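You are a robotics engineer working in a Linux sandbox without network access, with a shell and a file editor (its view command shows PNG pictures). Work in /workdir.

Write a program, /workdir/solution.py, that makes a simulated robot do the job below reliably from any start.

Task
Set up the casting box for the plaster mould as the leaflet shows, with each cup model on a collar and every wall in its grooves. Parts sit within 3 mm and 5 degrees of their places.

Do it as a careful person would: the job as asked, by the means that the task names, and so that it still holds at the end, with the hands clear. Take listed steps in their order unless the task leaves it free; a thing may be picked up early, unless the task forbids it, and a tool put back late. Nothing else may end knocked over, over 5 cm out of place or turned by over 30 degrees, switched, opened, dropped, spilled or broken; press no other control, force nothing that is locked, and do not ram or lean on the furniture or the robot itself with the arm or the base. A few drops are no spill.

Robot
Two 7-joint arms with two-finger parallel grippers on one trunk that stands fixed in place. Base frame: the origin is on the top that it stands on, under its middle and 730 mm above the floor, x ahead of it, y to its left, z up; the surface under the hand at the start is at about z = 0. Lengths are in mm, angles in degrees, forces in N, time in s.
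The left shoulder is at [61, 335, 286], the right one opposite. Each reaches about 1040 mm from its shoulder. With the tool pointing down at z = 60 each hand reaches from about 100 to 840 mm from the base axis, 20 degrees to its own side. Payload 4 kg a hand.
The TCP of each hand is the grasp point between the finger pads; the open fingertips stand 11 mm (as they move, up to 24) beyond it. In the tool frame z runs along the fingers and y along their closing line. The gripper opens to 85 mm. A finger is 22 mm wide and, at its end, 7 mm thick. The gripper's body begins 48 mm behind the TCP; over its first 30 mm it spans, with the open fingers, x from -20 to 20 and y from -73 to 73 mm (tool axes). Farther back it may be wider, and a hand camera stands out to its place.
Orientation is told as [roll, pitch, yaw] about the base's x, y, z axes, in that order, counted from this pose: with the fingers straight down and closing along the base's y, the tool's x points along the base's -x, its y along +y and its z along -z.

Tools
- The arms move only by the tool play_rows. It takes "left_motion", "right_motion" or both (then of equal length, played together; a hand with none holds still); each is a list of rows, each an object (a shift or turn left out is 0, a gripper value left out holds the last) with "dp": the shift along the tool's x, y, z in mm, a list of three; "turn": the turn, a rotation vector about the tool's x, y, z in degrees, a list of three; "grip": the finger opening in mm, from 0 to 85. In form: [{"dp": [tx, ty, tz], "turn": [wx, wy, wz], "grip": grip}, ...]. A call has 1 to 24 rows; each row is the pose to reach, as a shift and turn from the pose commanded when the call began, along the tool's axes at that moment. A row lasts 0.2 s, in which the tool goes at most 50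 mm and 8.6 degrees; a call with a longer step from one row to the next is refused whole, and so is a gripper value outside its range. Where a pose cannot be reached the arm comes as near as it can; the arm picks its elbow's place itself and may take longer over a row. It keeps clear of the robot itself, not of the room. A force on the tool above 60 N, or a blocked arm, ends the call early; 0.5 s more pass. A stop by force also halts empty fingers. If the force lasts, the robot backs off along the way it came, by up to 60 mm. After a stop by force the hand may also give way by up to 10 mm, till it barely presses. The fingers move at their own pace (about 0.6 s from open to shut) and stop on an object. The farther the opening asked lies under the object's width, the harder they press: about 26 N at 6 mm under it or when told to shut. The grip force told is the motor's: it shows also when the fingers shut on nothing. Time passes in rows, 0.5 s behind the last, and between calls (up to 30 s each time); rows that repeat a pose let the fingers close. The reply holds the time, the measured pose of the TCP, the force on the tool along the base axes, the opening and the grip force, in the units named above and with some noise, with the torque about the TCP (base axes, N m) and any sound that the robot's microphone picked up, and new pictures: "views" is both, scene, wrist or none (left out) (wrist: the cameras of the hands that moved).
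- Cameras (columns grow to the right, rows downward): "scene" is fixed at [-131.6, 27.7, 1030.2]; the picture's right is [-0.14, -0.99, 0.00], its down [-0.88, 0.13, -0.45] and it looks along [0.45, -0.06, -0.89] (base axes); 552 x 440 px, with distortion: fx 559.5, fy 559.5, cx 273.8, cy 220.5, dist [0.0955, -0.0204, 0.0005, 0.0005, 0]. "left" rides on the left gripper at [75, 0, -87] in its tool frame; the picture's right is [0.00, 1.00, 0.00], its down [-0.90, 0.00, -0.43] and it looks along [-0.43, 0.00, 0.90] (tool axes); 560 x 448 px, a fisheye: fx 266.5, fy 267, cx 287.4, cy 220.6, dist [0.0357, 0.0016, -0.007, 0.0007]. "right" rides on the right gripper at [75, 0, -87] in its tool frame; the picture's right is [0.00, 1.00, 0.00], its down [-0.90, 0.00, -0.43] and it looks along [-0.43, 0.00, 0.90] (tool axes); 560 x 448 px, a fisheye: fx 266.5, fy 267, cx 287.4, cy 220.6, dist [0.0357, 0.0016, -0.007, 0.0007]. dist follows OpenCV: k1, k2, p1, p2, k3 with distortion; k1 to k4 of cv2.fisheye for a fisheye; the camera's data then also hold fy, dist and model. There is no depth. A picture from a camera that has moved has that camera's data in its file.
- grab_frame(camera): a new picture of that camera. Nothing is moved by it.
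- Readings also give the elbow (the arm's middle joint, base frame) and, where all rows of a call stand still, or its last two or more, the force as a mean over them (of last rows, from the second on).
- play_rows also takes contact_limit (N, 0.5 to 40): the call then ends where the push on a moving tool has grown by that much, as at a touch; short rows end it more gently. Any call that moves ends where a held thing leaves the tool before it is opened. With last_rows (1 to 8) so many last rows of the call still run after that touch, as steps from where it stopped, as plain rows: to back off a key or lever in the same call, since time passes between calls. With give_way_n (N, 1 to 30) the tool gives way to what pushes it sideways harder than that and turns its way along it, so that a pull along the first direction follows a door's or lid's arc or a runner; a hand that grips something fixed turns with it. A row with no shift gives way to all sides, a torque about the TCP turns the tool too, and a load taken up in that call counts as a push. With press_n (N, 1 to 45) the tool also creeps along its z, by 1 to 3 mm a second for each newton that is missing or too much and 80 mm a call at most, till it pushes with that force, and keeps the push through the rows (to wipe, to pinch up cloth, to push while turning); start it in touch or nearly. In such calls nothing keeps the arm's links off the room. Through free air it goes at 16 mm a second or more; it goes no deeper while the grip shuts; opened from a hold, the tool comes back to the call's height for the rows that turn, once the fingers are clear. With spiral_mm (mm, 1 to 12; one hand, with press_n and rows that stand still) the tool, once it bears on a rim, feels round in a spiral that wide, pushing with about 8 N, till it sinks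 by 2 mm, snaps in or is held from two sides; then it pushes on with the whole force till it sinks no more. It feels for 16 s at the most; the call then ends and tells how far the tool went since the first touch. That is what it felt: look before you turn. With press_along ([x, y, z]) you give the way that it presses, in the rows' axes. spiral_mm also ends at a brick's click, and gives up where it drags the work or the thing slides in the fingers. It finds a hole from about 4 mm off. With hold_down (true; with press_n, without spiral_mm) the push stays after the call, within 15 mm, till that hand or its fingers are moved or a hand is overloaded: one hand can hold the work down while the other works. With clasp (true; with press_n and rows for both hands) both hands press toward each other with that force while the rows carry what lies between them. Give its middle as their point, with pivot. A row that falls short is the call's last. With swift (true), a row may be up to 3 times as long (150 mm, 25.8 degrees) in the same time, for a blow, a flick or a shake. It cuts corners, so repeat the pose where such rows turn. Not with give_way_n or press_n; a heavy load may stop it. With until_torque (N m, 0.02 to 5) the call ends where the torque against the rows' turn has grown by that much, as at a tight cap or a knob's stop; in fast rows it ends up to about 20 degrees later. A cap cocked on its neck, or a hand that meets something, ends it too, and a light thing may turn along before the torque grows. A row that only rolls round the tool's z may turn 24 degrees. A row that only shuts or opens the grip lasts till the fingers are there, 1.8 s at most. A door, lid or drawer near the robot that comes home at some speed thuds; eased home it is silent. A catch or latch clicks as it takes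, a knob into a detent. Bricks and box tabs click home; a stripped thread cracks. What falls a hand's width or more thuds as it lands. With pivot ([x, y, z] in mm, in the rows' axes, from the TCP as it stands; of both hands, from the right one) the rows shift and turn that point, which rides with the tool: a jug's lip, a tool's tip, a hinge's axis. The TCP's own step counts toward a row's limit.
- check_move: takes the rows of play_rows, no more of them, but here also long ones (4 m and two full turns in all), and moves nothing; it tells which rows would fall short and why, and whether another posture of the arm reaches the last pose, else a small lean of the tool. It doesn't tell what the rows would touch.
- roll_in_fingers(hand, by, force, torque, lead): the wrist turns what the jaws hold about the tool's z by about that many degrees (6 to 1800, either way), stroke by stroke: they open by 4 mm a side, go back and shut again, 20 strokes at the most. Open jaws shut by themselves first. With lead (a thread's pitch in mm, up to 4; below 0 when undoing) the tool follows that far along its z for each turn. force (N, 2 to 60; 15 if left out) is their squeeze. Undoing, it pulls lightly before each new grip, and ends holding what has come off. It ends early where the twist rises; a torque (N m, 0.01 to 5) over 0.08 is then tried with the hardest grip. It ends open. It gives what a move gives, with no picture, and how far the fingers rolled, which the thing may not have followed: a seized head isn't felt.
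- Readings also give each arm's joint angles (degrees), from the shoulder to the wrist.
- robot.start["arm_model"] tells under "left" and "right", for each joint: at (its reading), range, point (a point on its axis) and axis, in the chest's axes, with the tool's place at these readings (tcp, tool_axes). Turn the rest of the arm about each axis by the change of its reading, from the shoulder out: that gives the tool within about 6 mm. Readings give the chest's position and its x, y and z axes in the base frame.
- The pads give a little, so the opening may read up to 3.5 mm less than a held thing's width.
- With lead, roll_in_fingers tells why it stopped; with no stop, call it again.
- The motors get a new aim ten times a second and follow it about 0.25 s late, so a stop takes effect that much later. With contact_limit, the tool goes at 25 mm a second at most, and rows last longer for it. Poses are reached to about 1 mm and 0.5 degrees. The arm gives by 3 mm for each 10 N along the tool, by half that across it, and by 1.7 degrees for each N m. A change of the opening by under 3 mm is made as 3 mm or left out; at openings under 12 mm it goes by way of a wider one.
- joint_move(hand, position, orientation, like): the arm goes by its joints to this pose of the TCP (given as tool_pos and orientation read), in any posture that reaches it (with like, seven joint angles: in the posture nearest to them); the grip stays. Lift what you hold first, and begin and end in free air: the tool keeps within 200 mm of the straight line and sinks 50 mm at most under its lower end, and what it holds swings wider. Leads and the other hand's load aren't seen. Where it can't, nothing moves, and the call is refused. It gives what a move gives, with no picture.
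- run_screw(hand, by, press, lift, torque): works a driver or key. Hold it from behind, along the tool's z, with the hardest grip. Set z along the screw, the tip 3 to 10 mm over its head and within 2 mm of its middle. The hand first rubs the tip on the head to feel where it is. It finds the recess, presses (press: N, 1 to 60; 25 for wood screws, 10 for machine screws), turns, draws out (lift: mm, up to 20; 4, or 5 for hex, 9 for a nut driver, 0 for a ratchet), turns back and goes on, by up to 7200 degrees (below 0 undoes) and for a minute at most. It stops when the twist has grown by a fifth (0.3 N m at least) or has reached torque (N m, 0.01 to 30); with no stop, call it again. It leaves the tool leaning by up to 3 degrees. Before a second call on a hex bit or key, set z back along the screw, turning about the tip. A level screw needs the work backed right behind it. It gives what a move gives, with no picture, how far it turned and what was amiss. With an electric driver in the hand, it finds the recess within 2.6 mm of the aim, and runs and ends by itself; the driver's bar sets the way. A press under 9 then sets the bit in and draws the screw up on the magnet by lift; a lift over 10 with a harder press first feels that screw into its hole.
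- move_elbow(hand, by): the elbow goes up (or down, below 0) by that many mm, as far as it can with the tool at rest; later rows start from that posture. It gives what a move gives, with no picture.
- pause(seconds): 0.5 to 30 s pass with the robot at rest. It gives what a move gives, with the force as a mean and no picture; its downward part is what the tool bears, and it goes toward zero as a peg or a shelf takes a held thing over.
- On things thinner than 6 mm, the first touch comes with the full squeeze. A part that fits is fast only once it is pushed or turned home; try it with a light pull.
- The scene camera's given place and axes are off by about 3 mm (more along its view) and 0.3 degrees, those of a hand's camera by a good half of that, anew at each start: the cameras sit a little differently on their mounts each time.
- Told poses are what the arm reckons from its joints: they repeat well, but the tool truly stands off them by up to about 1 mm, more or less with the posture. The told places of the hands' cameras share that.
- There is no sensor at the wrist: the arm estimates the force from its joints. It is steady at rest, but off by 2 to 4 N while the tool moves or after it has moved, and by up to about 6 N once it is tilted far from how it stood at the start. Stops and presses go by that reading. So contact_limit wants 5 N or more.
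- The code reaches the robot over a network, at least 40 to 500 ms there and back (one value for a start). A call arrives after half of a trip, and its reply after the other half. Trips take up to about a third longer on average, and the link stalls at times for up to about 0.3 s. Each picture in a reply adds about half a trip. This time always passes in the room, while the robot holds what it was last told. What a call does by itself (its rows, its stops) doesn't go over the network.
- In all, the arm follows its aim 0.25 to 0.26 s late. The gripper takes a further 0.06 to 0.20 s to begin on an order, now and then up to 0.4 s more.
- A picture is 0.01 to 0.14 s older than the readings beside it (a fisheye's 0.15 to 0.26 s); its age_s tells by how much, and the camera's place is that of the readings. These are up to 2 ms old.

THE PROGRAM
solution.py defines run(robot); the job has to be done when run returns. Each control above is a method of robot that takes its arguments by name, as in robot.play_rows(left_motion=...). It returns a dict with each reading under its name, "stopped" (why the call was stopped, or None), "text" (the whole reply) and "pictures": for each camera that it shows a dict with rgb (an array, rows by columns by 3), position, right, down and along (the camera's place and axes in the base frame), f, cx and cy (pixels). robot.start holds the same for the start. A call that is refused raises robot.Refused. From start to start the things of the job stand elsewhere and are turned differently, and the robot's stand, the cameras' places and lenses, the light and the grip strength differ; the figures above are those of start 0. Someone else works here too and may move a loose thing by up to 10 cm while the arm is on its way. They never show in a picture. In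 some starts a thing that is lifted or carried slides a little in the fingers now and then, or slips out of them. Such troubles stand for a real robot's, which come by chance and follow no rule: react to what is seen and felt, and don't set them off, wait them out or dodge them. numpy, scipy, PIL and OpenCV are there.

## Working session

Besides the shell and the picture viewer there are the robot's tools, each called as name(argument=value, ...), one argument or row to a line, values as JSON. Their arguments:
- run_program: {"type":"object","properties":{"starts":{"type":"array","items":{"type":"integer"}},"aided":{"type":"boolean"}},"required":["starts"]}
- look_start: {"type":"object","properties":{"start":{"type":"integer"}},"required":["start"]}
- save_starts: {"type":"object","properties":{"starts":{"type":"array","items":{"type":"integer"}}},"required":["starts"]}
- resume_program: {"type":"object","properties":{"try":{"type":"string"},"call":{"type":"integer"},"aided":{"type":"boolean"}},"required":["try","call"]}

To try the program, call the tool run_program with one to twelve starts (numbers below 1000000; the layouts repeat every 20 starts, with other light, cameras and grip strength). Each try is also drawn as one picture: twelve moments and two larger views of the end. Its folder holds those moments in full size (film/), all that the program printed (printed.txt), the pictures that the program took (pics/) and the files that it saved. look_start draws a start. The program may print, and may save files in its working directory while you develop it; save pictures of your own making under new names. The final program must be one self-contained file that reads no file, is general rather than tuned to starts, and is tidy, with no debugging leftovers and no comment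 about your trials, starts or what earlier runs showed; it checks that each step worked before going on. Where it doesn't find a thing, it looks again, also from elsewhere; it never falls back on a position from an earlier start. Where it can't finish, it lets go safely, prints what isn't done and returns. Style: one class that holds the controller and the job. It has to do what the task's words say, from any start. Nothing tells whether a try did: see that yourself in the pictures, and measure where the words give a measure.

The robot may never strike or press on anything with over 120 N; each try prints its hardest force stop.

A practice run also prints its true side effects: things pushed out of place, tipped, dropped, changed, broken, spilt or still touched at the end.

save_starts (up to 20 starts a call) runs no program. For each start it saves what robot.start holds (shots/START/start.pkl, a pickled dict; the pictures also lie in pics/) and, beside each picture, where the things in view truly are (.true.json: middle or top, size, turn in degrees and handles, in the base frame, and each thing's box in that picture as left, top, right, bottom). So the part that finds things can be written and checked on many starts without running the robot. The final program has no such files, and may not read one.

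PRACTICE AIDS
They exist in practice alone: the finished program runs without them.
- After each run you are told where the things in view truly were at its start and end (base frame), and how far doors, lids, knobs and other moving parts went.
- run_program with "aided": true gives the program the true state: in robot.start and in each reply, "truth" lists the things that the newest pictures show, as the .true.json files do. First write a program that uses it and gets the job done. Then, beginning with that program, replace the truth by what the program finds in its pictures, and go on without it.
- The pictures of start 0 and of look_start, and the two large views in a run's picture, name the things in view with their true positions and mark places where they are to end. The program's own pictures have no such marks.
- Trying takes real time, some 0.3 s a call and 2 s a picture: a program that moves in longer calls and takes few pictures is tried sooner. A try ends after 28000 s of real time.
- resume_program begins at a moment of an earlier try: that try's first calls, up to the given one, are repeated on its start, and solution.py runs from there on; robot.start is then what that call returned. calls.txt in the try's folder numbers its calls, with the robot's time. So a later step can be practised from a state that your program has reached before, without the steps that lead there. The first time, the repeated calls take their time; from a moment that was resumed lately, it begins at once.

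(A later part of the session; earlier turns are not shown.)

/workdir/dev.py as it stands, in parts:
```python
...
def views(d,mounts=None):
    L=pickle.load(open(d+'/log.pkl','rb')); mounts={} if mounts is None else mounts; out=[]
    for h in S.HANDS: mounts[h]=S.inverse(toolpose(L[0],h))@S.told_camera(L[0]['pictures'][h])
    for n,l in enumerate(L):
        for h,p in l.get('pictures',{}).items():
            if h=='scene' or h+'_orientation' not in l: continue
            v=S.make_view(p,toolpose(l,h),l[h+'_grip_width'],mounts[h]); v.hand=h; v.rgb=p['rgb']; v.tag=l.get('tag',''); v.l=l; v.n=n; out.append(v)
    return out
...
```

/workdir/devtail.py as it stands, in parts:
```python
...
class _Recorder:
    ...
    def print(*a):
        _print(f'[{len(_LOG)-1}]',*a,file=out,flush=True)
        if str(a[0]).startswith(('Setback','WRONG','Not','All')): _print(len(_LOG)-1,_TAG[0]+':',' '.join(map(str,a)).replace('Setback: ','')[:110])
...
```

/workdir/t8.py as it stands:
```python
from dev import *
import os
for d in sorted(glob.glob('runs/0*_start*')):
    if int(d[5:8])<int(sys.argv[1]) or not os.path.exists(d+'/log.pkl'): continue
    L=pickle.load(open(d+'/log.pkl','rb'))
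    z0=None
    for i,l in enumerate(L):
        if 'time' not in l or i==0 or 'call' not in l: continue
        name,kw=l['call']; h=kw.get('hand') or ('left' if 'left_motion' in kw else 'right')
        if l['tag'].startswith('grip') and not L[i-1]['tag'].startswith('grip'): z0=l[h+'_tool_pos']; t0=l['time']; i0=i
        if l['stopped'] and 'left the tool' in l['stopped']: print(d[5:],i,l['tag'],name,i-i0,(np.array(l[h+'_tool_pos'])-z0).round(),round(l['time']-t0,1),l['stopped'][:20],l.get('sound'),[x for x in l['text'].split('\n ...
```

run_program(
  starts=[53,61,62,63,64,67,70,78],
)

```text
start 53: the program ran to its end; ended at 858 s after 343 calls; force stops 0; side effects: none; picture: runs/026_start53/film.png
truly, at the start (base frame, mm): casting base middle [268.0, 43.0, 35.0], turned 23.0 degrees; model collar middle [277.0, -137.0, 19.0], turned -69.0 degrees; cup model middle [161.0, -237.0, 26.0], turned -176.0 degrees; model collar middle [280.0, -285.0, 19.0], turned 89.0 degrees; cup model middle [481.0, -310.0, 32.0], turned -174.0 degrees; corner post middle [350.0, -130.0, 68.0], turned -98.0 degrees; corner post middle [350.0, -215.0, 68.0], turned -93.0 degrees; corner post middle [435.0, -130.0, 68.0], turned 2.0 degrees; corner post middle [435.0, -215.0, 68.0], turned 7.0 degrees; long wall middle [435.0, 355.0, 66.0], turned -90.0 degrees; long wall middle [375.0, 355.0, 66.0], turned -90.0 degrees; short wall middle [315.0, 355.0, 66.0], turned -90.0 degrees; short wall middle [255.0, 355.0, 66.0], turned -90.0 degrees; tie bar middle [482.0, 194.0, 19.0], turned -101.0 degrees; tie bar middle [465.0, -5.0, 19.0], turned -88.0 degrees; wall holder middle [345.0, 355.0, 28.0], turned -90.0 degrees
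truly, at the end (base frame, mm): casting base middle [267.0, 43.0, 35.0], turned 23.0 degrees; model collar middle [305.0, 60.0, 39.0], turned 45.0 degrees; cup model middle [230.0, 27.0, 70.0], turned -166.0 degrees; model collar middle [230.0, 27.0, 37.0], turned 127.0 degrees; cup model middle [305.0, 60.0, 66.0], turned 165.0 degrees; corner post middle [333.0, 137.0, 77.0], turned -157.0 degrees; corner post middle [380.0, 27.0, 77.0], turned 114.0 degrees; corner post middle [153.0, 60.0, 74.0], turned -67.0 degrees; corner post middle [201.0, -50.0, 74.0], turned 23.0 degrees; long wall middle [291.0, -12.0, 74.0], turned -157.0 degrees; long wall middle [243.0, 98.0, 73.0], turned -157.0 degrees; short wall middle [356.0, 82.0, 75.0], turned -67.0 degrees; short wall middle [176.0, 5.0, 72.0], turned 113.0 degrees; tie bar middle [175.0, 4.0, 121.0], turned 113.0 degrees; tie bar middle [358.0, 82.0, 124.0], turned -66.0 degrees; blue t-shirt middle [328.0, -526.0, 32.0], its own corners (two of the hem, then the upper outer ends) [[249.0, -530.0, 1.0], [321.0, -522.0, 1.0], [377.0, -624.0, 1.0], [273.0, -449.0, 1.0]], the middle of its top edge [412.0, -548.0, 5.0], 20% lying open
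343 check: All parts are in their places.
real 757 cpu 134 calls 344 pics 124

start 61: the program ran to its end; ended at 835 s after 347 calls; force stops 0; side effects: none; picture: runs/026_start61/film.png
truly, at the start (base frame, mm): casting base middle [246.0, -15.0, 35.0], turned -17.0 degrees; model collar middle [271.0, -202.0, 19.0], turned -84.0 degrees; cup model middle [175.0, -371.0, 26.0], turned -54.0 degrees; model collar middle [282.0, -292.0, 19.0], turned -150.0 degrees; cup model middle [418.0, -416.0, 32.0], turned 40.0 degrees; corner post middle [350.0, -230.0, 68.0], turned -98.0 degrees; corner post middle [350.0, -315.0, 68.0], turned -93.0 degrees; corner post middle [435.0, -230.0, 68.0], turned 2.0 degrees; corner post middle [435.0, -315.0, 68.0], turned 7.0 degrees; long wall middle [435.0, 255.0, 66.0], turned -90.0 degrees; long wall middle [375.0, 255.0, 66.0], turned -90.0 degrees; short wall middle [315.0, 255.0, 66.0], turned -90.0 degrees; short wall middle [255.0, 255.0, 66.0], turned -90.0 degrees; tie bar middle [465.0, 75.0, 19.0], turned -92.0 degrees; tie bar middle [478.0, -117.0, 19.0], turned -93.0 degrees; mould board middle [360.0, -35.0, 6.0], turned -90.0 degrees
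truly, at the end (base frame, mm): casting base middle [245.0, -15.0, 35.0], turned -17.0 degrees; model collar middle [285.0, -27.0, 38.0], turned -116.0 degrees; cup model middle [206.0, -3.0, 69.0], turned 49.0 degrees; model collar middle [206.0, -3.0, 37.0], turned 13.0 degrees; cup model middle [285.0, -27.0, 65.0], turned -37.0 degrees; corner post middle [356.0, 14.0, 77.0], turned 163.0 degrees; corner post middle [321.0, -101.0, 77.0], turned 73.0 degrees; corner post middle [134.0, -43.0, 73.0], turned -17.0 degrees; corner post middle [168.0, 71.0, 74.0], turned -107.0 degrees; long wall middle [262.0, 42.0, 73.0], turned -17.0 degrees; long wall middle [227.0, -72.0, 73.0], turned 163.0 degrees; short wall middle [338.0, -43.0, 75.0], turned -107.0 degrees; short wall middle [151.0, 14.0, 71.0], turned -107.0 degrees; tie bar middle [339.0, -44.0, 124.0], turned 73.0 degrees; tie bar middle [149.0, 14.0, 121.0], turned -106.0 degrees; blue t-shirt middle [328.0, -626.0, 32.0], its own corners (two of the hem, then the upper outer ends) [[249.0, -630.0, 1.0], [321.0, -622.0, 1.0], [378.0, -724.0, 1.0], [274.0, -549.0, 1.0]], the middle of its top edge [412.0, -648.0, 5.0], 20% lying open
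347 check: All parts are in their places.
real 732 cpu 130 calls 348 pics 124

start 62: the program ran to its end; ended at 904 s after 349 calls; force stops 0; side effects: none; picture: runs/026_start62/film.png
truly, at the start (base frame, mm): casting base middle [320.0, 65.0, 36.0], turned -90.0 degrees; model collar middle [260.0, -130.0, 19.0], turned -90.0 degrees; cup model middle [230.0, -336.0, 38.0], turned 0.0 degrees; model collar middle [202.0, -214.0, 17.0], turned -155.0 degrees; cup model middle [323.0, -311.0, 32.0], turned -18.0 degrees; corner post middle [350.0, -130.0, 68.0], turned -98.0 degrees; corner post middle [350.0, -215.0, 68.0], turned -93.0 degrees; corner post middle [435.0, -130.0, 68.0], turned 2.0 degrees; corner post middle [435.0, -215.0, 68.0], turned 7.0 degrees; long wall middle [435.0, 355.0, 66.0], turned -90.0 degrees; long wall middle [375.0, 355.0, 66.0], turned -90.0 degrees; short wall middle [315.0, 355.0, 66.0], turned -90.0 degrees; short wall middle [255.0, 355.0, 66.0], turned -90.0 degrees; tie bar middle [465.0, 175.0, 19.0], turned -92.0 degrees; tie bar middle [486.0, -87.0, 19.0], turned -99.0 degrees; wall holder middle [345.0, 355.0, 28.0], turned -90.0 degrees
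truly, at the end (base frame, mm): casting base middle [320.0, 65.0, 36.0], turned -90.0 degrees; model collar middle [320.0, 24.0, 39.0], turned 45.0 degrees; cup model middle [321.0, 106.0, 72.0], turned 101.0 degrees; model collar middle [320.0, 106.0, 39.0], turned -96.0 degrees; cup model middle [320.0, 24.0, 66.0], turned 53.0 degrees; corner post middle [380.0, -33.0, 77.0], turned 89.0 degrees; corner post middle [380.0, 163.0, 77.0], turned -180.0 degrees; corner post middle [260.0, -33.0, 77.0], turned 1.0 degrees; corner post middle [260.0, 163.0, 77.0], turned -90.0 degrees; long wall middle [259.0, 65.0, 74.0], turned -90.0 degrees; long wall middle [380.0, 65.0, 74.0], turned 90.0 degrees; short wall middle [320.0, -33.0, 74.0], turned -180.0 degrees; short wall middle [320.0, 162.0, 74.0], turned -180.0 degrees; tie bar middle [320.0, 165.0, 124.0], turned -180.0 degrees; tie bar middle [320.0, -34.0, 124.0], turned 0.0 degrees; blue t-shirt middle [328.0, -526.0, 32.0], its own corners (two of the hem, then the upper outer ends) [[249.0, -530.0, 1.0], [321.0, -522.0, 1.0], [377.0, -624.0, 1.0], [273.0, -449.0, 1.0]], the middle of its top edge [412.0, -548.0, 5.0], 20% lying open
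349 check: All parts are in their places.
real 764 cpu 137 calls 350 pics 124

start 63: the program ran to its end; ended at 988 s after 354 calls; force stops 0; side effects: none; picture: runs/026_start63/film.png
truly, at the start (base frame, mm): casting base middle [211.0, -79.0, 36.0], turned 58.0 degrees; model collar middle [383.0, -474.0, 19.0], turned 157.0 degrees; cup model middle [138.0, -440.0, 32.0], turned -85.0 degrees; model collar middle [233.0, -382.0, 19.0], turned 93.0 degrees; cup model middle [301.0, -463.0, 32.0], turned -90.0 degrees; corner post middle [300.0, -288.0, 68.0], turned -98.0 degrees; corner post middle [300.0, -373.0, 68.0], turned -93.0 degrees; corner post middle [385.0, -288.0, 68.0], turned 2.0 degrees; corner post middle [385.0, -373.0, 68.0], turned 7.0 degrees; long wall middle [384.0, 197.0, 66.0], turned -90.0 degrees; long wall middle [324.0, 197.0, 66.0], turned -90.0 degrees; short wall middle [264.0, 197.0, 66.0], turned -90.0 degrees; short wall middle [204.0, 197.0, 66.0], turned -90.0 degrees; tie bar middle [414.0, 18.0, 19.0], turned -92.0 degrees; tie bar middle [415.0, -162.0, 19.0], turned -88.0 degrees; mould board middle [310.0, -93.0, 6.0], turned -90.0 degrees
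truly, at the end (base frame, mm): casting base middle [211.0, -79.0, 36.0], turned 58.0 degrees; model collar middle [232.0, -45.0, 39.0], turned -84.0 degrees; cup model middle [189.0, -114.0, 72.0], turned 3.0 degrees; model collar middle [188.0, -114.0, 39.0], turned -119.0 degrees; cup model middle [232.0, -45.0, 66.0], turned 163.0 degrees; corner post middle [313.0, -27.0, 77.0], turned 148.0 degrees; corner post middle [211.0, 35.0, 77.0], turned -122.0 degrees; corner post middle [210.0, -193.0, 77.0], turned 58.0 degrees; corner post middle [108.0, -131.0, 77.0], turned -32.0 degrees; long wall middle [159.0, -48.0, 74.0], turned -122.0 degrees; long wall middle [261.0, -110.0, 74.0], turned -122.0 degrees; short wall middle [262.0, 4.0, 74.0], turned -32.0 degrees; short wall middle [159.0, -162.0, 74.0], turned -31.0 degrees; tie bar middle [158.0, -164.0, 124.0], turned -32.0 degrees; tie bar middle [263.0, 5.0, 124.0], turned -32.0 degrees; blue t-shirt middle [278.0, -676.0, 32.0], its own corners (two of the hem, then the upper outer ends) [[199.0, -680.0, 1.0], [271.0, -672.0, 1.0], [328.0, -774.0, 1.0], [224.0, -599.0, 1.0]], the middle of its top edge [362.0, -698.0, 5.0], 20% lying open
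354 check: All parts are in their places.
real 770 cpu 137 calls 355 pics 124

start 64: the program ran to its end; ended at 867 s after 361 calls; force stops 0; side effects: none; picture: runs/026_start64/film.png
truly, at the start (base frame, mm): casting base middle [276.0, 19.0, 36.0], turned -34.0 degrees; model collar middle [254.0, -166.0, 19.0], turned -90.0 degrees; cup model middle [258.0, -280.0, 38.0], turned 113.0 degrees; model collar middle [167.0, -377.0, 7.0], turned 166.0 degrees; cup model middle [392.0, -325.0, 32.0], turned -37.0 degrees; corner post middle [344.0, -166.0, 68.0], turned -98.0 degrees; corner post middle [344.0, -251.0, 68.0], turned -93.0 degrees; corner post middle [429.0, -166.0, 68.0], turned 2.0 degrees; corner post middle [429.0, -251.0, 68.0], turned 7.0 degrees; long wall middle [428.0, 320.0, 66.0], turned -90.0 degrees; long wall middle [368.0, 319.0, 66.0], turned -90.0 degrees; short wall middle [308.0, 319.0, 66.0], turned -90.0 degrees; short wall middle [248.0, 319.0, 66.0], turned -90.0 degrees; tie bar middle [458.0, 140.0, 19.0], turned -92.0 degrees; tie bar middle [485.0, -142.0, 19.0], turned -97.0 degrees; mould board middle [353.0, 29.0, 6.0], turned -90.0 degrees
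truly, at the end (base frame, mm): casting base middle [276.0, 19.0, 36.0], turned -34.0 degrees; model collar middle [311.0, -4.0, 39.0], turned -64.0 degrees; cup model middle [243.0, 43.0, 72.0], turned -162.0 degrees; model collar middle [243.0, 42.0, 39.0], turned -48.0 degrees; cup model middle [311.0, -4.0, 66.0], turned 109.0 degrees; corner post middle [391.0, 14.0, 77.0], turned 146.0 degrees; corner post middle [324.0, -85.0, 77.0], turned 56.0 degrees; corner post middle [162.0, 25.0, 77.0], turned -34.0 degrees; corner post middle [229.0, 124.0, 77.0], turned -124.0 degrees; long wall middle [310.0, 68.0, 74.0], turned -34.0 degrees; long wall middle [243.0, -30.0, 74.0], turned -34.0 degrees; short wall middle [358.0, -35.0, 74.0], turned -124.0 degrees; short wall middle [196.0, 74.0, 74.0], turned -124.0 degrees; tie bar middle [359.0, -37.0, 124.0], turned 56.0 degrees; tie bar middle [195.0, 75.0, 124.0], turned 56.0 degrees; blue t-shirt middle [328.0, -576.0, 32.0], its own corners (two of the hem, then the upper outer ends) [[249.0, -580.0, 1.0], [321.0, -572.0, 1.0], [378.0, -674.0, 1.0], [274.0, -499.0, 1.0]], the middle of its top edge [412.0, -598.0, 5.0], 20% lying open
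50 approach collar: the collar is not where it was.
361 check: All parts are in their places.
real 778 cpu 143 calls 362 pics 130

start 67: the program ran to its end; ended at 921 s after 344 calls; force stops 0; side effects: none; picture: runs/026_start67/film.png
truly, at the start (base frame, mm): casting base middle [258.0, -50.0, 35.0], turned -1.0 degrees; model collar middle [260.0, -230.0, 19.0], turned -90.0 degrees; cup model middle [258.0, -431.0, 38.0], turned -170.0 degrees; model collar middle [222.0, -327.0, 19.0], turned -16.0 degrees; cup model middle [435.0, -389.0, 32.0], turned 105.0 degrees; corner post middle [350.0, -230.0, 68.0], turned -98.0 degrees; corner post middle [350.0, -315.0, 68.0], turned -93.0 degrees; corner post middle [435.0, -230.0, 68.0], turned 2.0 degrees; corner post middle [435.0, -315.0, 68.0], turned 7.0 degrees; long wall middle [435.0, 255.0, 66.0], turned -90.0 degrees; long wall middle [375.0, 255.0, 66.0], turned -90.0 degrees; short wall middle [315.0, 255.0, 66.0], turned -90.0 degrees; short wall middle [255.0, 255.0, 66.0], turned -90.0 degrees; tie bar middle [393.0, 124.0, 19.0], turned -173.0 degrees; tie bar middle [488.0, -257.0, 19.0], turned 80.0 degrees; mould board middle [360.0, -35.0, 6.0], turned -90.0 degrees
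truly, at the end (base frame, mm): casting base middle [258.0, -50.0, 35.0], turned -1.0 degrees; model collar middle [298.0, -51.0, 38.0], turned -70.0 degrees; cup model middle [216.0, -49.0, 70.0], turned -81.0 degrees; model collar middle [216.0, -49.0, 37.0], turned 59.0 degrees; cup model middle [298.0, -51.0, 65.0], turned 179.0 degrees; corner post middle [355.0, 8.0, 76.0], turned 179.0 degrees; corner post middle [354.0, -111.0, 76.0], turned 90.0 degrees; corner post middle [158.0, -109.0, 74.0], turned -1.0 degrees; corner post middle [160.0, 12.0, 74.0], turned -91.0 degrees; long wall middle [258.0, 10.0, 73.0], turned 179.0 degrees; long wall middle [256.0, -111.0, 73.0], turned 179.0 degrees; short wall middle [355.0, -52.0, 74.0], turned -91.0 degrees; short wall middle [159.0, -49.0, 72.0], turned -91.0 degrees; tie bar middle [157.0, -49.0, 121.0], turned 89.0 degrees; tie bar middle [355.0, -52.0, 124.0], turned 89.0 degrees; blue t-shirt middle [328.0, -626.0, 32.0], its own corners (two of the hem, then the upper outer ends) [[249.0, -630.0, 1.0], [321.0, -622.0, 1.0], [377.0, -724.0, 1.0], [273.0, -549.0, 1.0]], the middle of its top edge [412.0, -648.0, 5.0], 20% lying open
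312 release tie bar: no tie bar is to be had.
344 check: All parts are in their places.
real 783 cpu 140 calls 345 pics 126

start 70: the program ran to its end; ended at 826 s after 346 calls; force stops 0; side effects: none; picture: runs/026_start70/film.png
truly, at the start (base frame, mm): casting base middle [255.0, 20.0, 35.0], turned 28.0 degrees; model collar middle [441.0, -356.0, 19.0], turned 7.0 degrees; cup model middle [170.0, -360.0, 26.0], turned 123.0 degrees; model collar middle [226.0, -251.0, 19.0], turned -32.0 degrees; cup model middle [332.0, -374.0, 32.0], turned -4.0 degrees; corner post middle [350.0, -180.0, 68.0], turned -98.0 degrees; corner post middle [350.0, -265.0, 68.0], turned -93.0 degrees; corner post middle [435.0, -180.0, 68.0], turned 2.0 degrees; corner post middle [435.0, -265.0, 68.0], turned 7.0 degrees; long wall middle [435.0, 305.0, 66.0], turned -90.0 degrees; long wall middle [375.0, 305.0, 66.0], turned -90.0 degrees; short wall middle [315.0, 305.0, 66.0], turned -90.0 degrees; short wall middle [255.0, 305.0, 66.0], turned -90.0 degrees; tie bar middle [465.0, 125.0, 19.0], turned -92.0 degrees; tie bar middle [465.0, -55.0, 19.0], turned -88.0 degrees; wall holder middle [345.0, 305.0, 28.0], turned -90.0 degrees
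truly, at the end (base frame, mm): casting base middle [254.0, 20.0, 35.0], turned 28.0 degrees; model collar middle [291.0, 39.0, 39.0], turned 95.0 degrees; cup model middle [217.0, 2.0, 70.0], turned -164.0 degrees; model collar middle [218.0, 1.0, 37.0], turned -34.0 degrees; cup model middle [290.0, 39.0, 66.0], turned 113.0 degrees; corner post middle [312.0, 118.0, 77.0], turned -152.0 degrees; corner post middle [368.0, 13.0, 78.0], turned 118.0 degrees; corner post middle [139.0, 28.0, 73.0], turned -62.0 degrees; corner post middle [195.0, -79.0, 74.0], turned 27.0 degrees; long wall middle [226.0, 73.0, 73.0], turned -152.0 degrees; long wall middle [281.0, -33.0, 74.0], turned -152.0 degrees; short wall middle [340.0, 66.0, 75.0], turned -62.0 degrees; short wall middle [168.0, -26.0, 71.0], turned -62.0 degrees; tie bar middle [164.0, -26.0, 121.0], turned -63.0 degrees; tie bar middle [341.0, 66.0, 124.0], turned 118.0 degrees; blue t-shirt middle [328.0, -576.0, 32.0], its own corners (two of the hem, then the upper outer ends) [[249.0, -580.0, 1.0], [321.0, -572.0, 1.0], [378.0, -674.0, 1.0], [274.0, -499.0, 1.0]], the middle of its top edge [412.0, -598.0, 5.0], 20% lying open
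346 check: All parts are in their places.
real 721 cpu 129 calls 347 pics 124

start 78: the program ran to its end; ended at 993 s after 363 calls; force stops 0; side effects: none; picture: runs/026_start78/film.png
truly, at the start (base frame, mm): casting base middle [267.0, 51.0, 36.0], turned -47.0 degrees; model collar middle [264.0, -179.0, 19.0], turned -78.0 degrees; cup model middle [316.0, -358.0, 38.0], turned -19.0 degrees; model collar middle [201.0, -260.0, 16.0], turned -176.0 degrees; cup model middle [392.0, -351.0, 32.0], turned 38.0 degrees; corner post middle [348.0, -166.0, 68.0], turned -97.0 degrees; corner post middle [349.0, -251.0, 68.0], turned -92.0 degrees; corner post middle [433.0, -165.0, 68.0], turned 3.0 degrees; corner post middle [434.0, -250.0, 68.0], turned 8.0 degrees; long wall middle [429.0, 320.0, 66.0], turned -89.0 degrees; long wall middle [369.0, 319.0, 66.0], turned -89.0 degrees; short wall middle [309.0, 319.0, 66.0], turned -89.0 degrees; short wall middle [249.0, 318.0, 66.0], turned -89.0 degrees; tie bar middle [461.0, 140.0, 19.0], turned -91.0 degrees; tie bar middle [447.0, -61.0, 19.0], turned 90.0 degrees; wall holder middle [339.0, 319.0, 28.0], turned -89.0 degrees
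truly, at the end (base frame, mm): casting base middle [267.0, 51.0, 36.0], turned -47.0 degrees; model collar middle [296.0, 21.0, 39.0], turned 100.0 degrees; cup model middle [240.0, 81.0, 72.0], turned 69.0 degrees; model collar middle [240.0, 81.0, 39.0], turned 106.0 degrees; cup model middle [295.0, 21.0, 66.0], turned -115.0 degrees; corner post middle [290.0, -61.0, 77.0], turned 43.0 degrees; corner post middle [378.0, 20.0, 77.0], turned 133.0 degrees; corner post middle [157.0, 82.0, 77.0], turned -47.0 degrees; corner post middle [245.0, 164.0, 77.0], turned -137.0 degrees; long wall middle [311.0, 91.0, 74.0], turned -47.0 degrees; long wall middle [224.0, 10.0, 74.0], turned -47.0 degrees; short wall middle [333.0, -21.0, 74.0], turned -137.0 degrees; short wall middle [200.0, 122.0, 74.0], turned 43.0 degrees; tie bar middle [335.0, -23.0, 124.0], turned 43.0 degrees; tie bar middle [200.0, 124.0, 124.0], turned -137.0 degrees; blue t-shirt middle [328.0, -576.0, 32.0], its own corners (two of the hem, then the upper outer ends) [[249.0, -580.0, 1.0], [321.0, -572.0, 1.0], [378.0, -674.0, 1.0], [274.0, -499.0, 1.0]], the middle of its top edge [412.0, -598.0, 5.0], 20% lying open
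152 grip post: the post has slipped out of the fingers.
363 check: All parts are in their places.
real 791 cpu 140 calls 364 pics 129
```

```bash
cd /workdir && ls runs | tail -10 && wc -l solution.py && grep -n "CERTAIN" src/*.py; grep -n "tie bar\|Setback\|gone\|found" runs/026_start67/log.txt | tail -30; grep -n "Setback\|gone\|found\|other" runs/026_start64/log.txt | tail -8; python t8.py 26
```

```text
025_start10
025_start7
026_start53
026_start61
026_start62
026_start63
026_start64
026_start67
026_start70
026_start78
1592 solution.py
src/d_search.py:7:CERTAIN = 0.65
src/d_search.py:142:    if not best.tinted and best.support < CERTAIN:
4:[24] found long wall [374.85 254.7   23.38] 1
5:[24] found long wall [434.66 254.82  23.71] 1
6:[24] found short wall [254.39 254.81  23.5 ] 0
7:[24] found short wall [314.63 254.75  23.41] 0
8:[24] found collar [ 259.53 -230.45   11.89] 0
9:[24] found collar [ 221.27 -327.06   11.91] 0
10:[24] found red cup [ 256.65 -431.13   11.89] 0
11:[24] found tie bar [392.02 124.12  11.13] 0
12:[24] found post [ 349.19 -230.5    11.19] 0
13:[24] found post [ 433.8  -315.3    11.05] 0
14:[24] found post [ 349.1  -315.16   11.07] 0
15:[24] found post [ 433.73 -230.51   11.35] 0
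16:[24] found grey cup [ 433.86 -389.36   11.96] 0
227:[292] seat tie bar [ 1.25 -1.53 -0.52 -0.72 -0.03  0.3 ] 0.37 207
228:[292] seat tie bar [-0.28 -6.99 -1.62  0.11 -0.07 -0.29] 0.4 263
229:[292] tie bar left [392.02 124.12  11.13] (0, 0, 180) 0 cost 18 774.6
243:[312] seat tie bar [ 0.27  0.06 -1.06 -0.01  0.26 -0.05] 0.93 122
244:[312] Setback: no tie bar is to be had.
246:[316] found tie bar [ 486.5  -255.7    11.98] 0
247:[316] tie bar right [ 486.5  -255.7    11.98] (0, 0, 180) 0 cost 30 831.4
261:[338] seat tie bar [ 0.06 -0.09 -0.78 -0.01 -0.05 -0.11] 0.96 122
276:[342] seat tie bar [ 0.38 -0.94 -2.64 -0.73 -0.08  0.28] 0.74 200
277:[342] seat tie bar [ 0.19  1.07 -1.76  0.24 -0.03 -0.55] 0.82 242
13:[25] found post [ 343.01 -250.36   11.22] 0
14:[25] found post [ 427.79 -250.25   11.17] 0
15:[25] found post [ 342.75 -165.19   11.39] 0
16:[25] found post [ 427.54 -165.2    11.4 ] 0
17:[25] found grey cup [ 391.33 -324.29   12.3 ] 0
33:[50] Setback: the collar is not where it was.
35:[57] gone collar [ 166.26 -376.44   -0.12] 0.0 275
36:[57] found collar [ 126.41 -409.3    -0.07] 0
026_start78 152 grip post play_rows 2 [ -1.  -0. 118.] 3.0 stopped in row 4 (ri None []
```

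View /workdir/runs/026_start67/film.png

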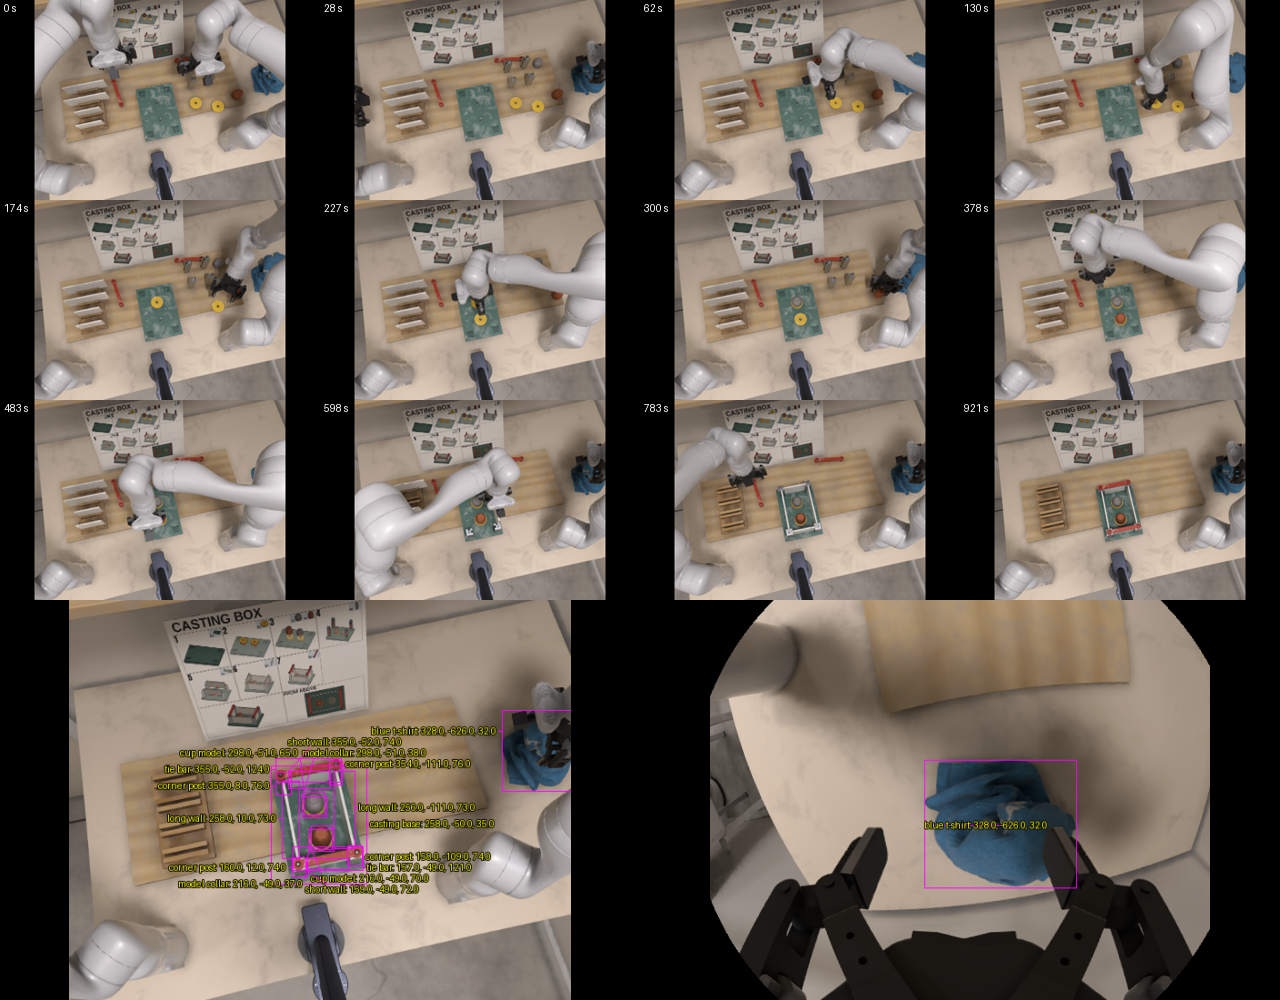

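```bash
cd /workdir && ls runs/026_start67 runs/026_start67/film | head -40; cat runs/026_start67/printed.txt | head; du -sh runs; df -h /workdir | tail -1
```

```text
runs/026_start67:
calls.txt
film
film.png
log.pkl
log.txt
pics
printed.txt
solution.py

runs/026_start67/film:
00_0s.png
01_28s.png
02_62s.png
03_130s.png
04_174s.png
05_227s.png
06_300s.png
07_378s.png
08_483s.png
09_598s.png
10_783s.png
11_921s.png
312 release tie bar: no tie bar is to be had.
344 check: All parts are in their places.
real 783 cpu 140 calls 345 pics 126
4.5G	runs
/dev/vda        252G  6.3G   75G   8% /
```

```bash
cd /workdir && ls start0/pics; ls view | head -30; ls *.py
```

```text
000_left.json
000_left.png
000_right.json
000_right.png
000_scene.json
000_scene.png
a.png
leaf.png
sheet_left0.png
sheet_left1.png
sheet_right0.png
sheet_right1.png
sheet_scene0.png
sheet_scene1.png
cam.py
dev.py
devtail.py
dims.py
ed.py
heldset.py
jm.py
kin.py
mv.py
pic.py
probe_drop.py
replay.py
sheet.py
show.py
showlog.py
sim.py
solution.py
t1.py
t10.py
t11.py
t12.py
t13.py
t14.py
t15.py
t16.py
t17.py
t18.py
t19.py
t2.py
t20.py
t21.py
t22.py
t3.py
t4.py
t5.py
t6.py
t7.py
t8.py
t9.py
wallset.py
```

```bash
cd /workdir && python t8.py 10; grep -h "Setback" runs/02[0-6]*/log.txt | sed 's/^\[[0-9]*\] //' | sort | uniq -c | sort -rn
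```

```text
014_start14 248 grip tie bar play_rows 1 [ 0.  0. 25.] 1.4 stopped in row 4 (le None []
015_start21 238 carry short wall play_rows 2 [-0.  0. 84.] 2.4 stopped in row 3 (le None []
015_start26 273 carry short wall play_rows 2 [  0.  -0. 122.] 2.9 stopped in row 4 (le None []
015_start3 51 carry collar play_rows 2 [  1.   0. 140.] 3.4 stopped in row 4 (ri None []
015_start31 347 grip tie bar play_rows 1 [-0. -0. 25.] 1.7 stopped in row 4 (ri None []
018_start31 291 grip tie bar play_rows 1 [ 0. -0. 26.] 1.6 stopped in row 4 (ri None []
018_start35 92 carry red cup play_rows 2 [  1.  -1. 114.] 3.4 stopped in row 4 (ri None []
023_start41 293 grip short wall play_rows 2 [ 0.  0. 84.] 2.3 stopped in row 3 (le None []
023_start44 328 grip tie bar play_rows 1 [ 0.  0. 25.] 1.4 stopped in row 4 (ri None []
026_start78 152 grip post play_rows 2 [ -1.  -0. 118.] 3.0 stopped in row 4 (ri None []
      7 Setback: no short wall is to be had.
      5 Setback: the right hand finds no clear way.
      5 Setback: the right hand fell short: stopped in row 5 (right hand): the arm was blocked (upper arm on something outside); the commanded pose is now the measured one.
      5 Setback: the right hand fell short: its way is barred.
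      3 Setback: the right hand fell short: stopped in row 1 (right hand): the arm was blocked (forearm on something outside); the commanded pose is now the measured one.
      3 Setback: it found no way there; nothing moved.
      2 Setback: the tie bar is not where it was.
      2 Setback: the collar is not where it was.
      2 Setback: a post is not where it was.
      1 Setback: the tie bar has slipped out of the fingers.
      1 Setback: the short wall is not where it was.
      1 Setback: the short wall has slipped out of the fingers.
      1 Setback: the short wall doesn't go home.
      1 Setback: the right hand fell short: stopped in row 1 (right hand): the force on the tool passed its limit at 60 N (the readings are from after the stop); the commanded pose is now the measured one.
      1 Setback: the post has slipped out of the fingers.
      1 Setback: no tie bar is to be had.
      1 Setback: no post is to be had.
      1 Setback the short wall has moved
      1 Setback the fingers met something at the tie bar
      1 Setback the fingers met something at the grey cup
      1 Setback a collar is not where it was
```

```bash
cd /workdir && cat probe_drop.py; python - <<'E'
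from dev import *
for d in ('025_start7','025_start10'):
    V=views('runs/'+d); print(d,[(v.n,v.tag) for v in V if v.tag.startswith('after')])
E
cat runs/025_start10/log.txt | tail -20
```

```text
def run(robot):
    job = CastingBoxJob(robot)
    job.survey()
    job.rise_ = job.rise
    todo = [p for k in ("post", "red cup", "grey cup", "short wall", "long wall", "tie bar") for p in job.parts if p.kind == k]
    heights = dict(post=[40, 65, 90, 120])
    for part in todo:
        h = heights.setdefault(part.kind, [60, 100]).pop() if "cup" not in part.kind else 80
        hand = HANDS[int(part.pose[1, 3] < 0)]
        w = GRASPS[part.kind].width
        way = next((way for way in GRASPS[part.kind].ways if job.effort(hand, part.pose @ way.tool, w + 16, carry(way.grip, SHAPES[part.kind].skin), 60, True) < 60), None)
        if way is None:
            continue
        try:
            job.pick(Record(hand=hand, part=part, way=way))
            job.slide(hand, shift(z=h) @ part.pose @ inverse(job.held.grip))
            job.held = None
            job.slide(hand, job.aims[hand], grip=w + 6)
            job.slide(hand, job.aims[hand], grip=w + 16, look=True)
            print("All dropped", part.kind, part.pose[:3, 3].round(), h)
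        except RuntimeError as e:
            print("Setback", e)
            job.free_hand()
    NOTE("after")
    for lookout in LOOKOUTS:
        job.look_from(*lookout)
    for hand in HANDS:
        job.park(hand)
025_start7 [(149, 'after'), (151, 'after'), (153, 'after'), (155, 'after'), (161, 'after'), (163, 'after'), (165, 'after'), (167, 'after'), (169, 'after')]
025_start10 [(184, 'after'), (186, 'after'), (188, 'after'), (190, 'after'), (196, 'after'), (198, 'after'), (200, 'after'), (202, 'after'), (204, 'after')]
[132] grip [0.09 0.28 0.3  0.2  0.07 0.21] 5.9
[137] All dropped long wall [374. 305.  24.] 100
[141] part [ 0.2   1.87 -0.21  1.16  0.03  0.1 ] 0.89 170
[141] part [-0.04  0.47 -0.14  0.38  0.02  0.03] 0.89 368
[143] part [ 0.08 -0.12  0.11  0.17  0.01 -0.07] 0.87 104
[143] part [-0.06  0.31 -0.17  0.07  0.    0.08] 0.86 468
[144] grip [-0.07  0.51 -0.15  0.26 -0.05  0.04] 5.9
[149] All dropped long wall [434. 305.  23.] 60
[154] part [-0.13 -0.39 -0.18 -0.01 -0.   -0.02] 0.89 186
[154] part [-0.05  0.08 -0.2  -0.01 -0.01  0.01] 0.91 376
[156] part [ 0.2   0.22 -0.26 -0.    0.03  0.  ] 0.88 165
[156] part [-0.06 -0.1  -0.13 -0.01  0.   -0.01] 0.89 543
[157] grip [ 0.05 -0.26 -0.26  0.01  0.21 -0.22] 16.0
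[162] All dropped tie bar [466. 125.  11.] 100
[169] part [-0.23 -0.07 -0.26 -0.01  0.    0.02] 0.9 186
[169] part [ 0.03 -0.02 -0.23 -0.   -0.   -0.  ] 0.92 409
[171] part [-0.01 -0.14 -0.19 -0.01  0.01 -0.01] 0.89 160
[171] part [ 0.04  0.07 -0.08  0.   -0.03  0.02] 0.91 569
[172] grip [ 0.2   0.06  0.2   0.12 -0.21  0.11] 16.0
[177] All dropped tie bar [465. -55.  11.] 60
```

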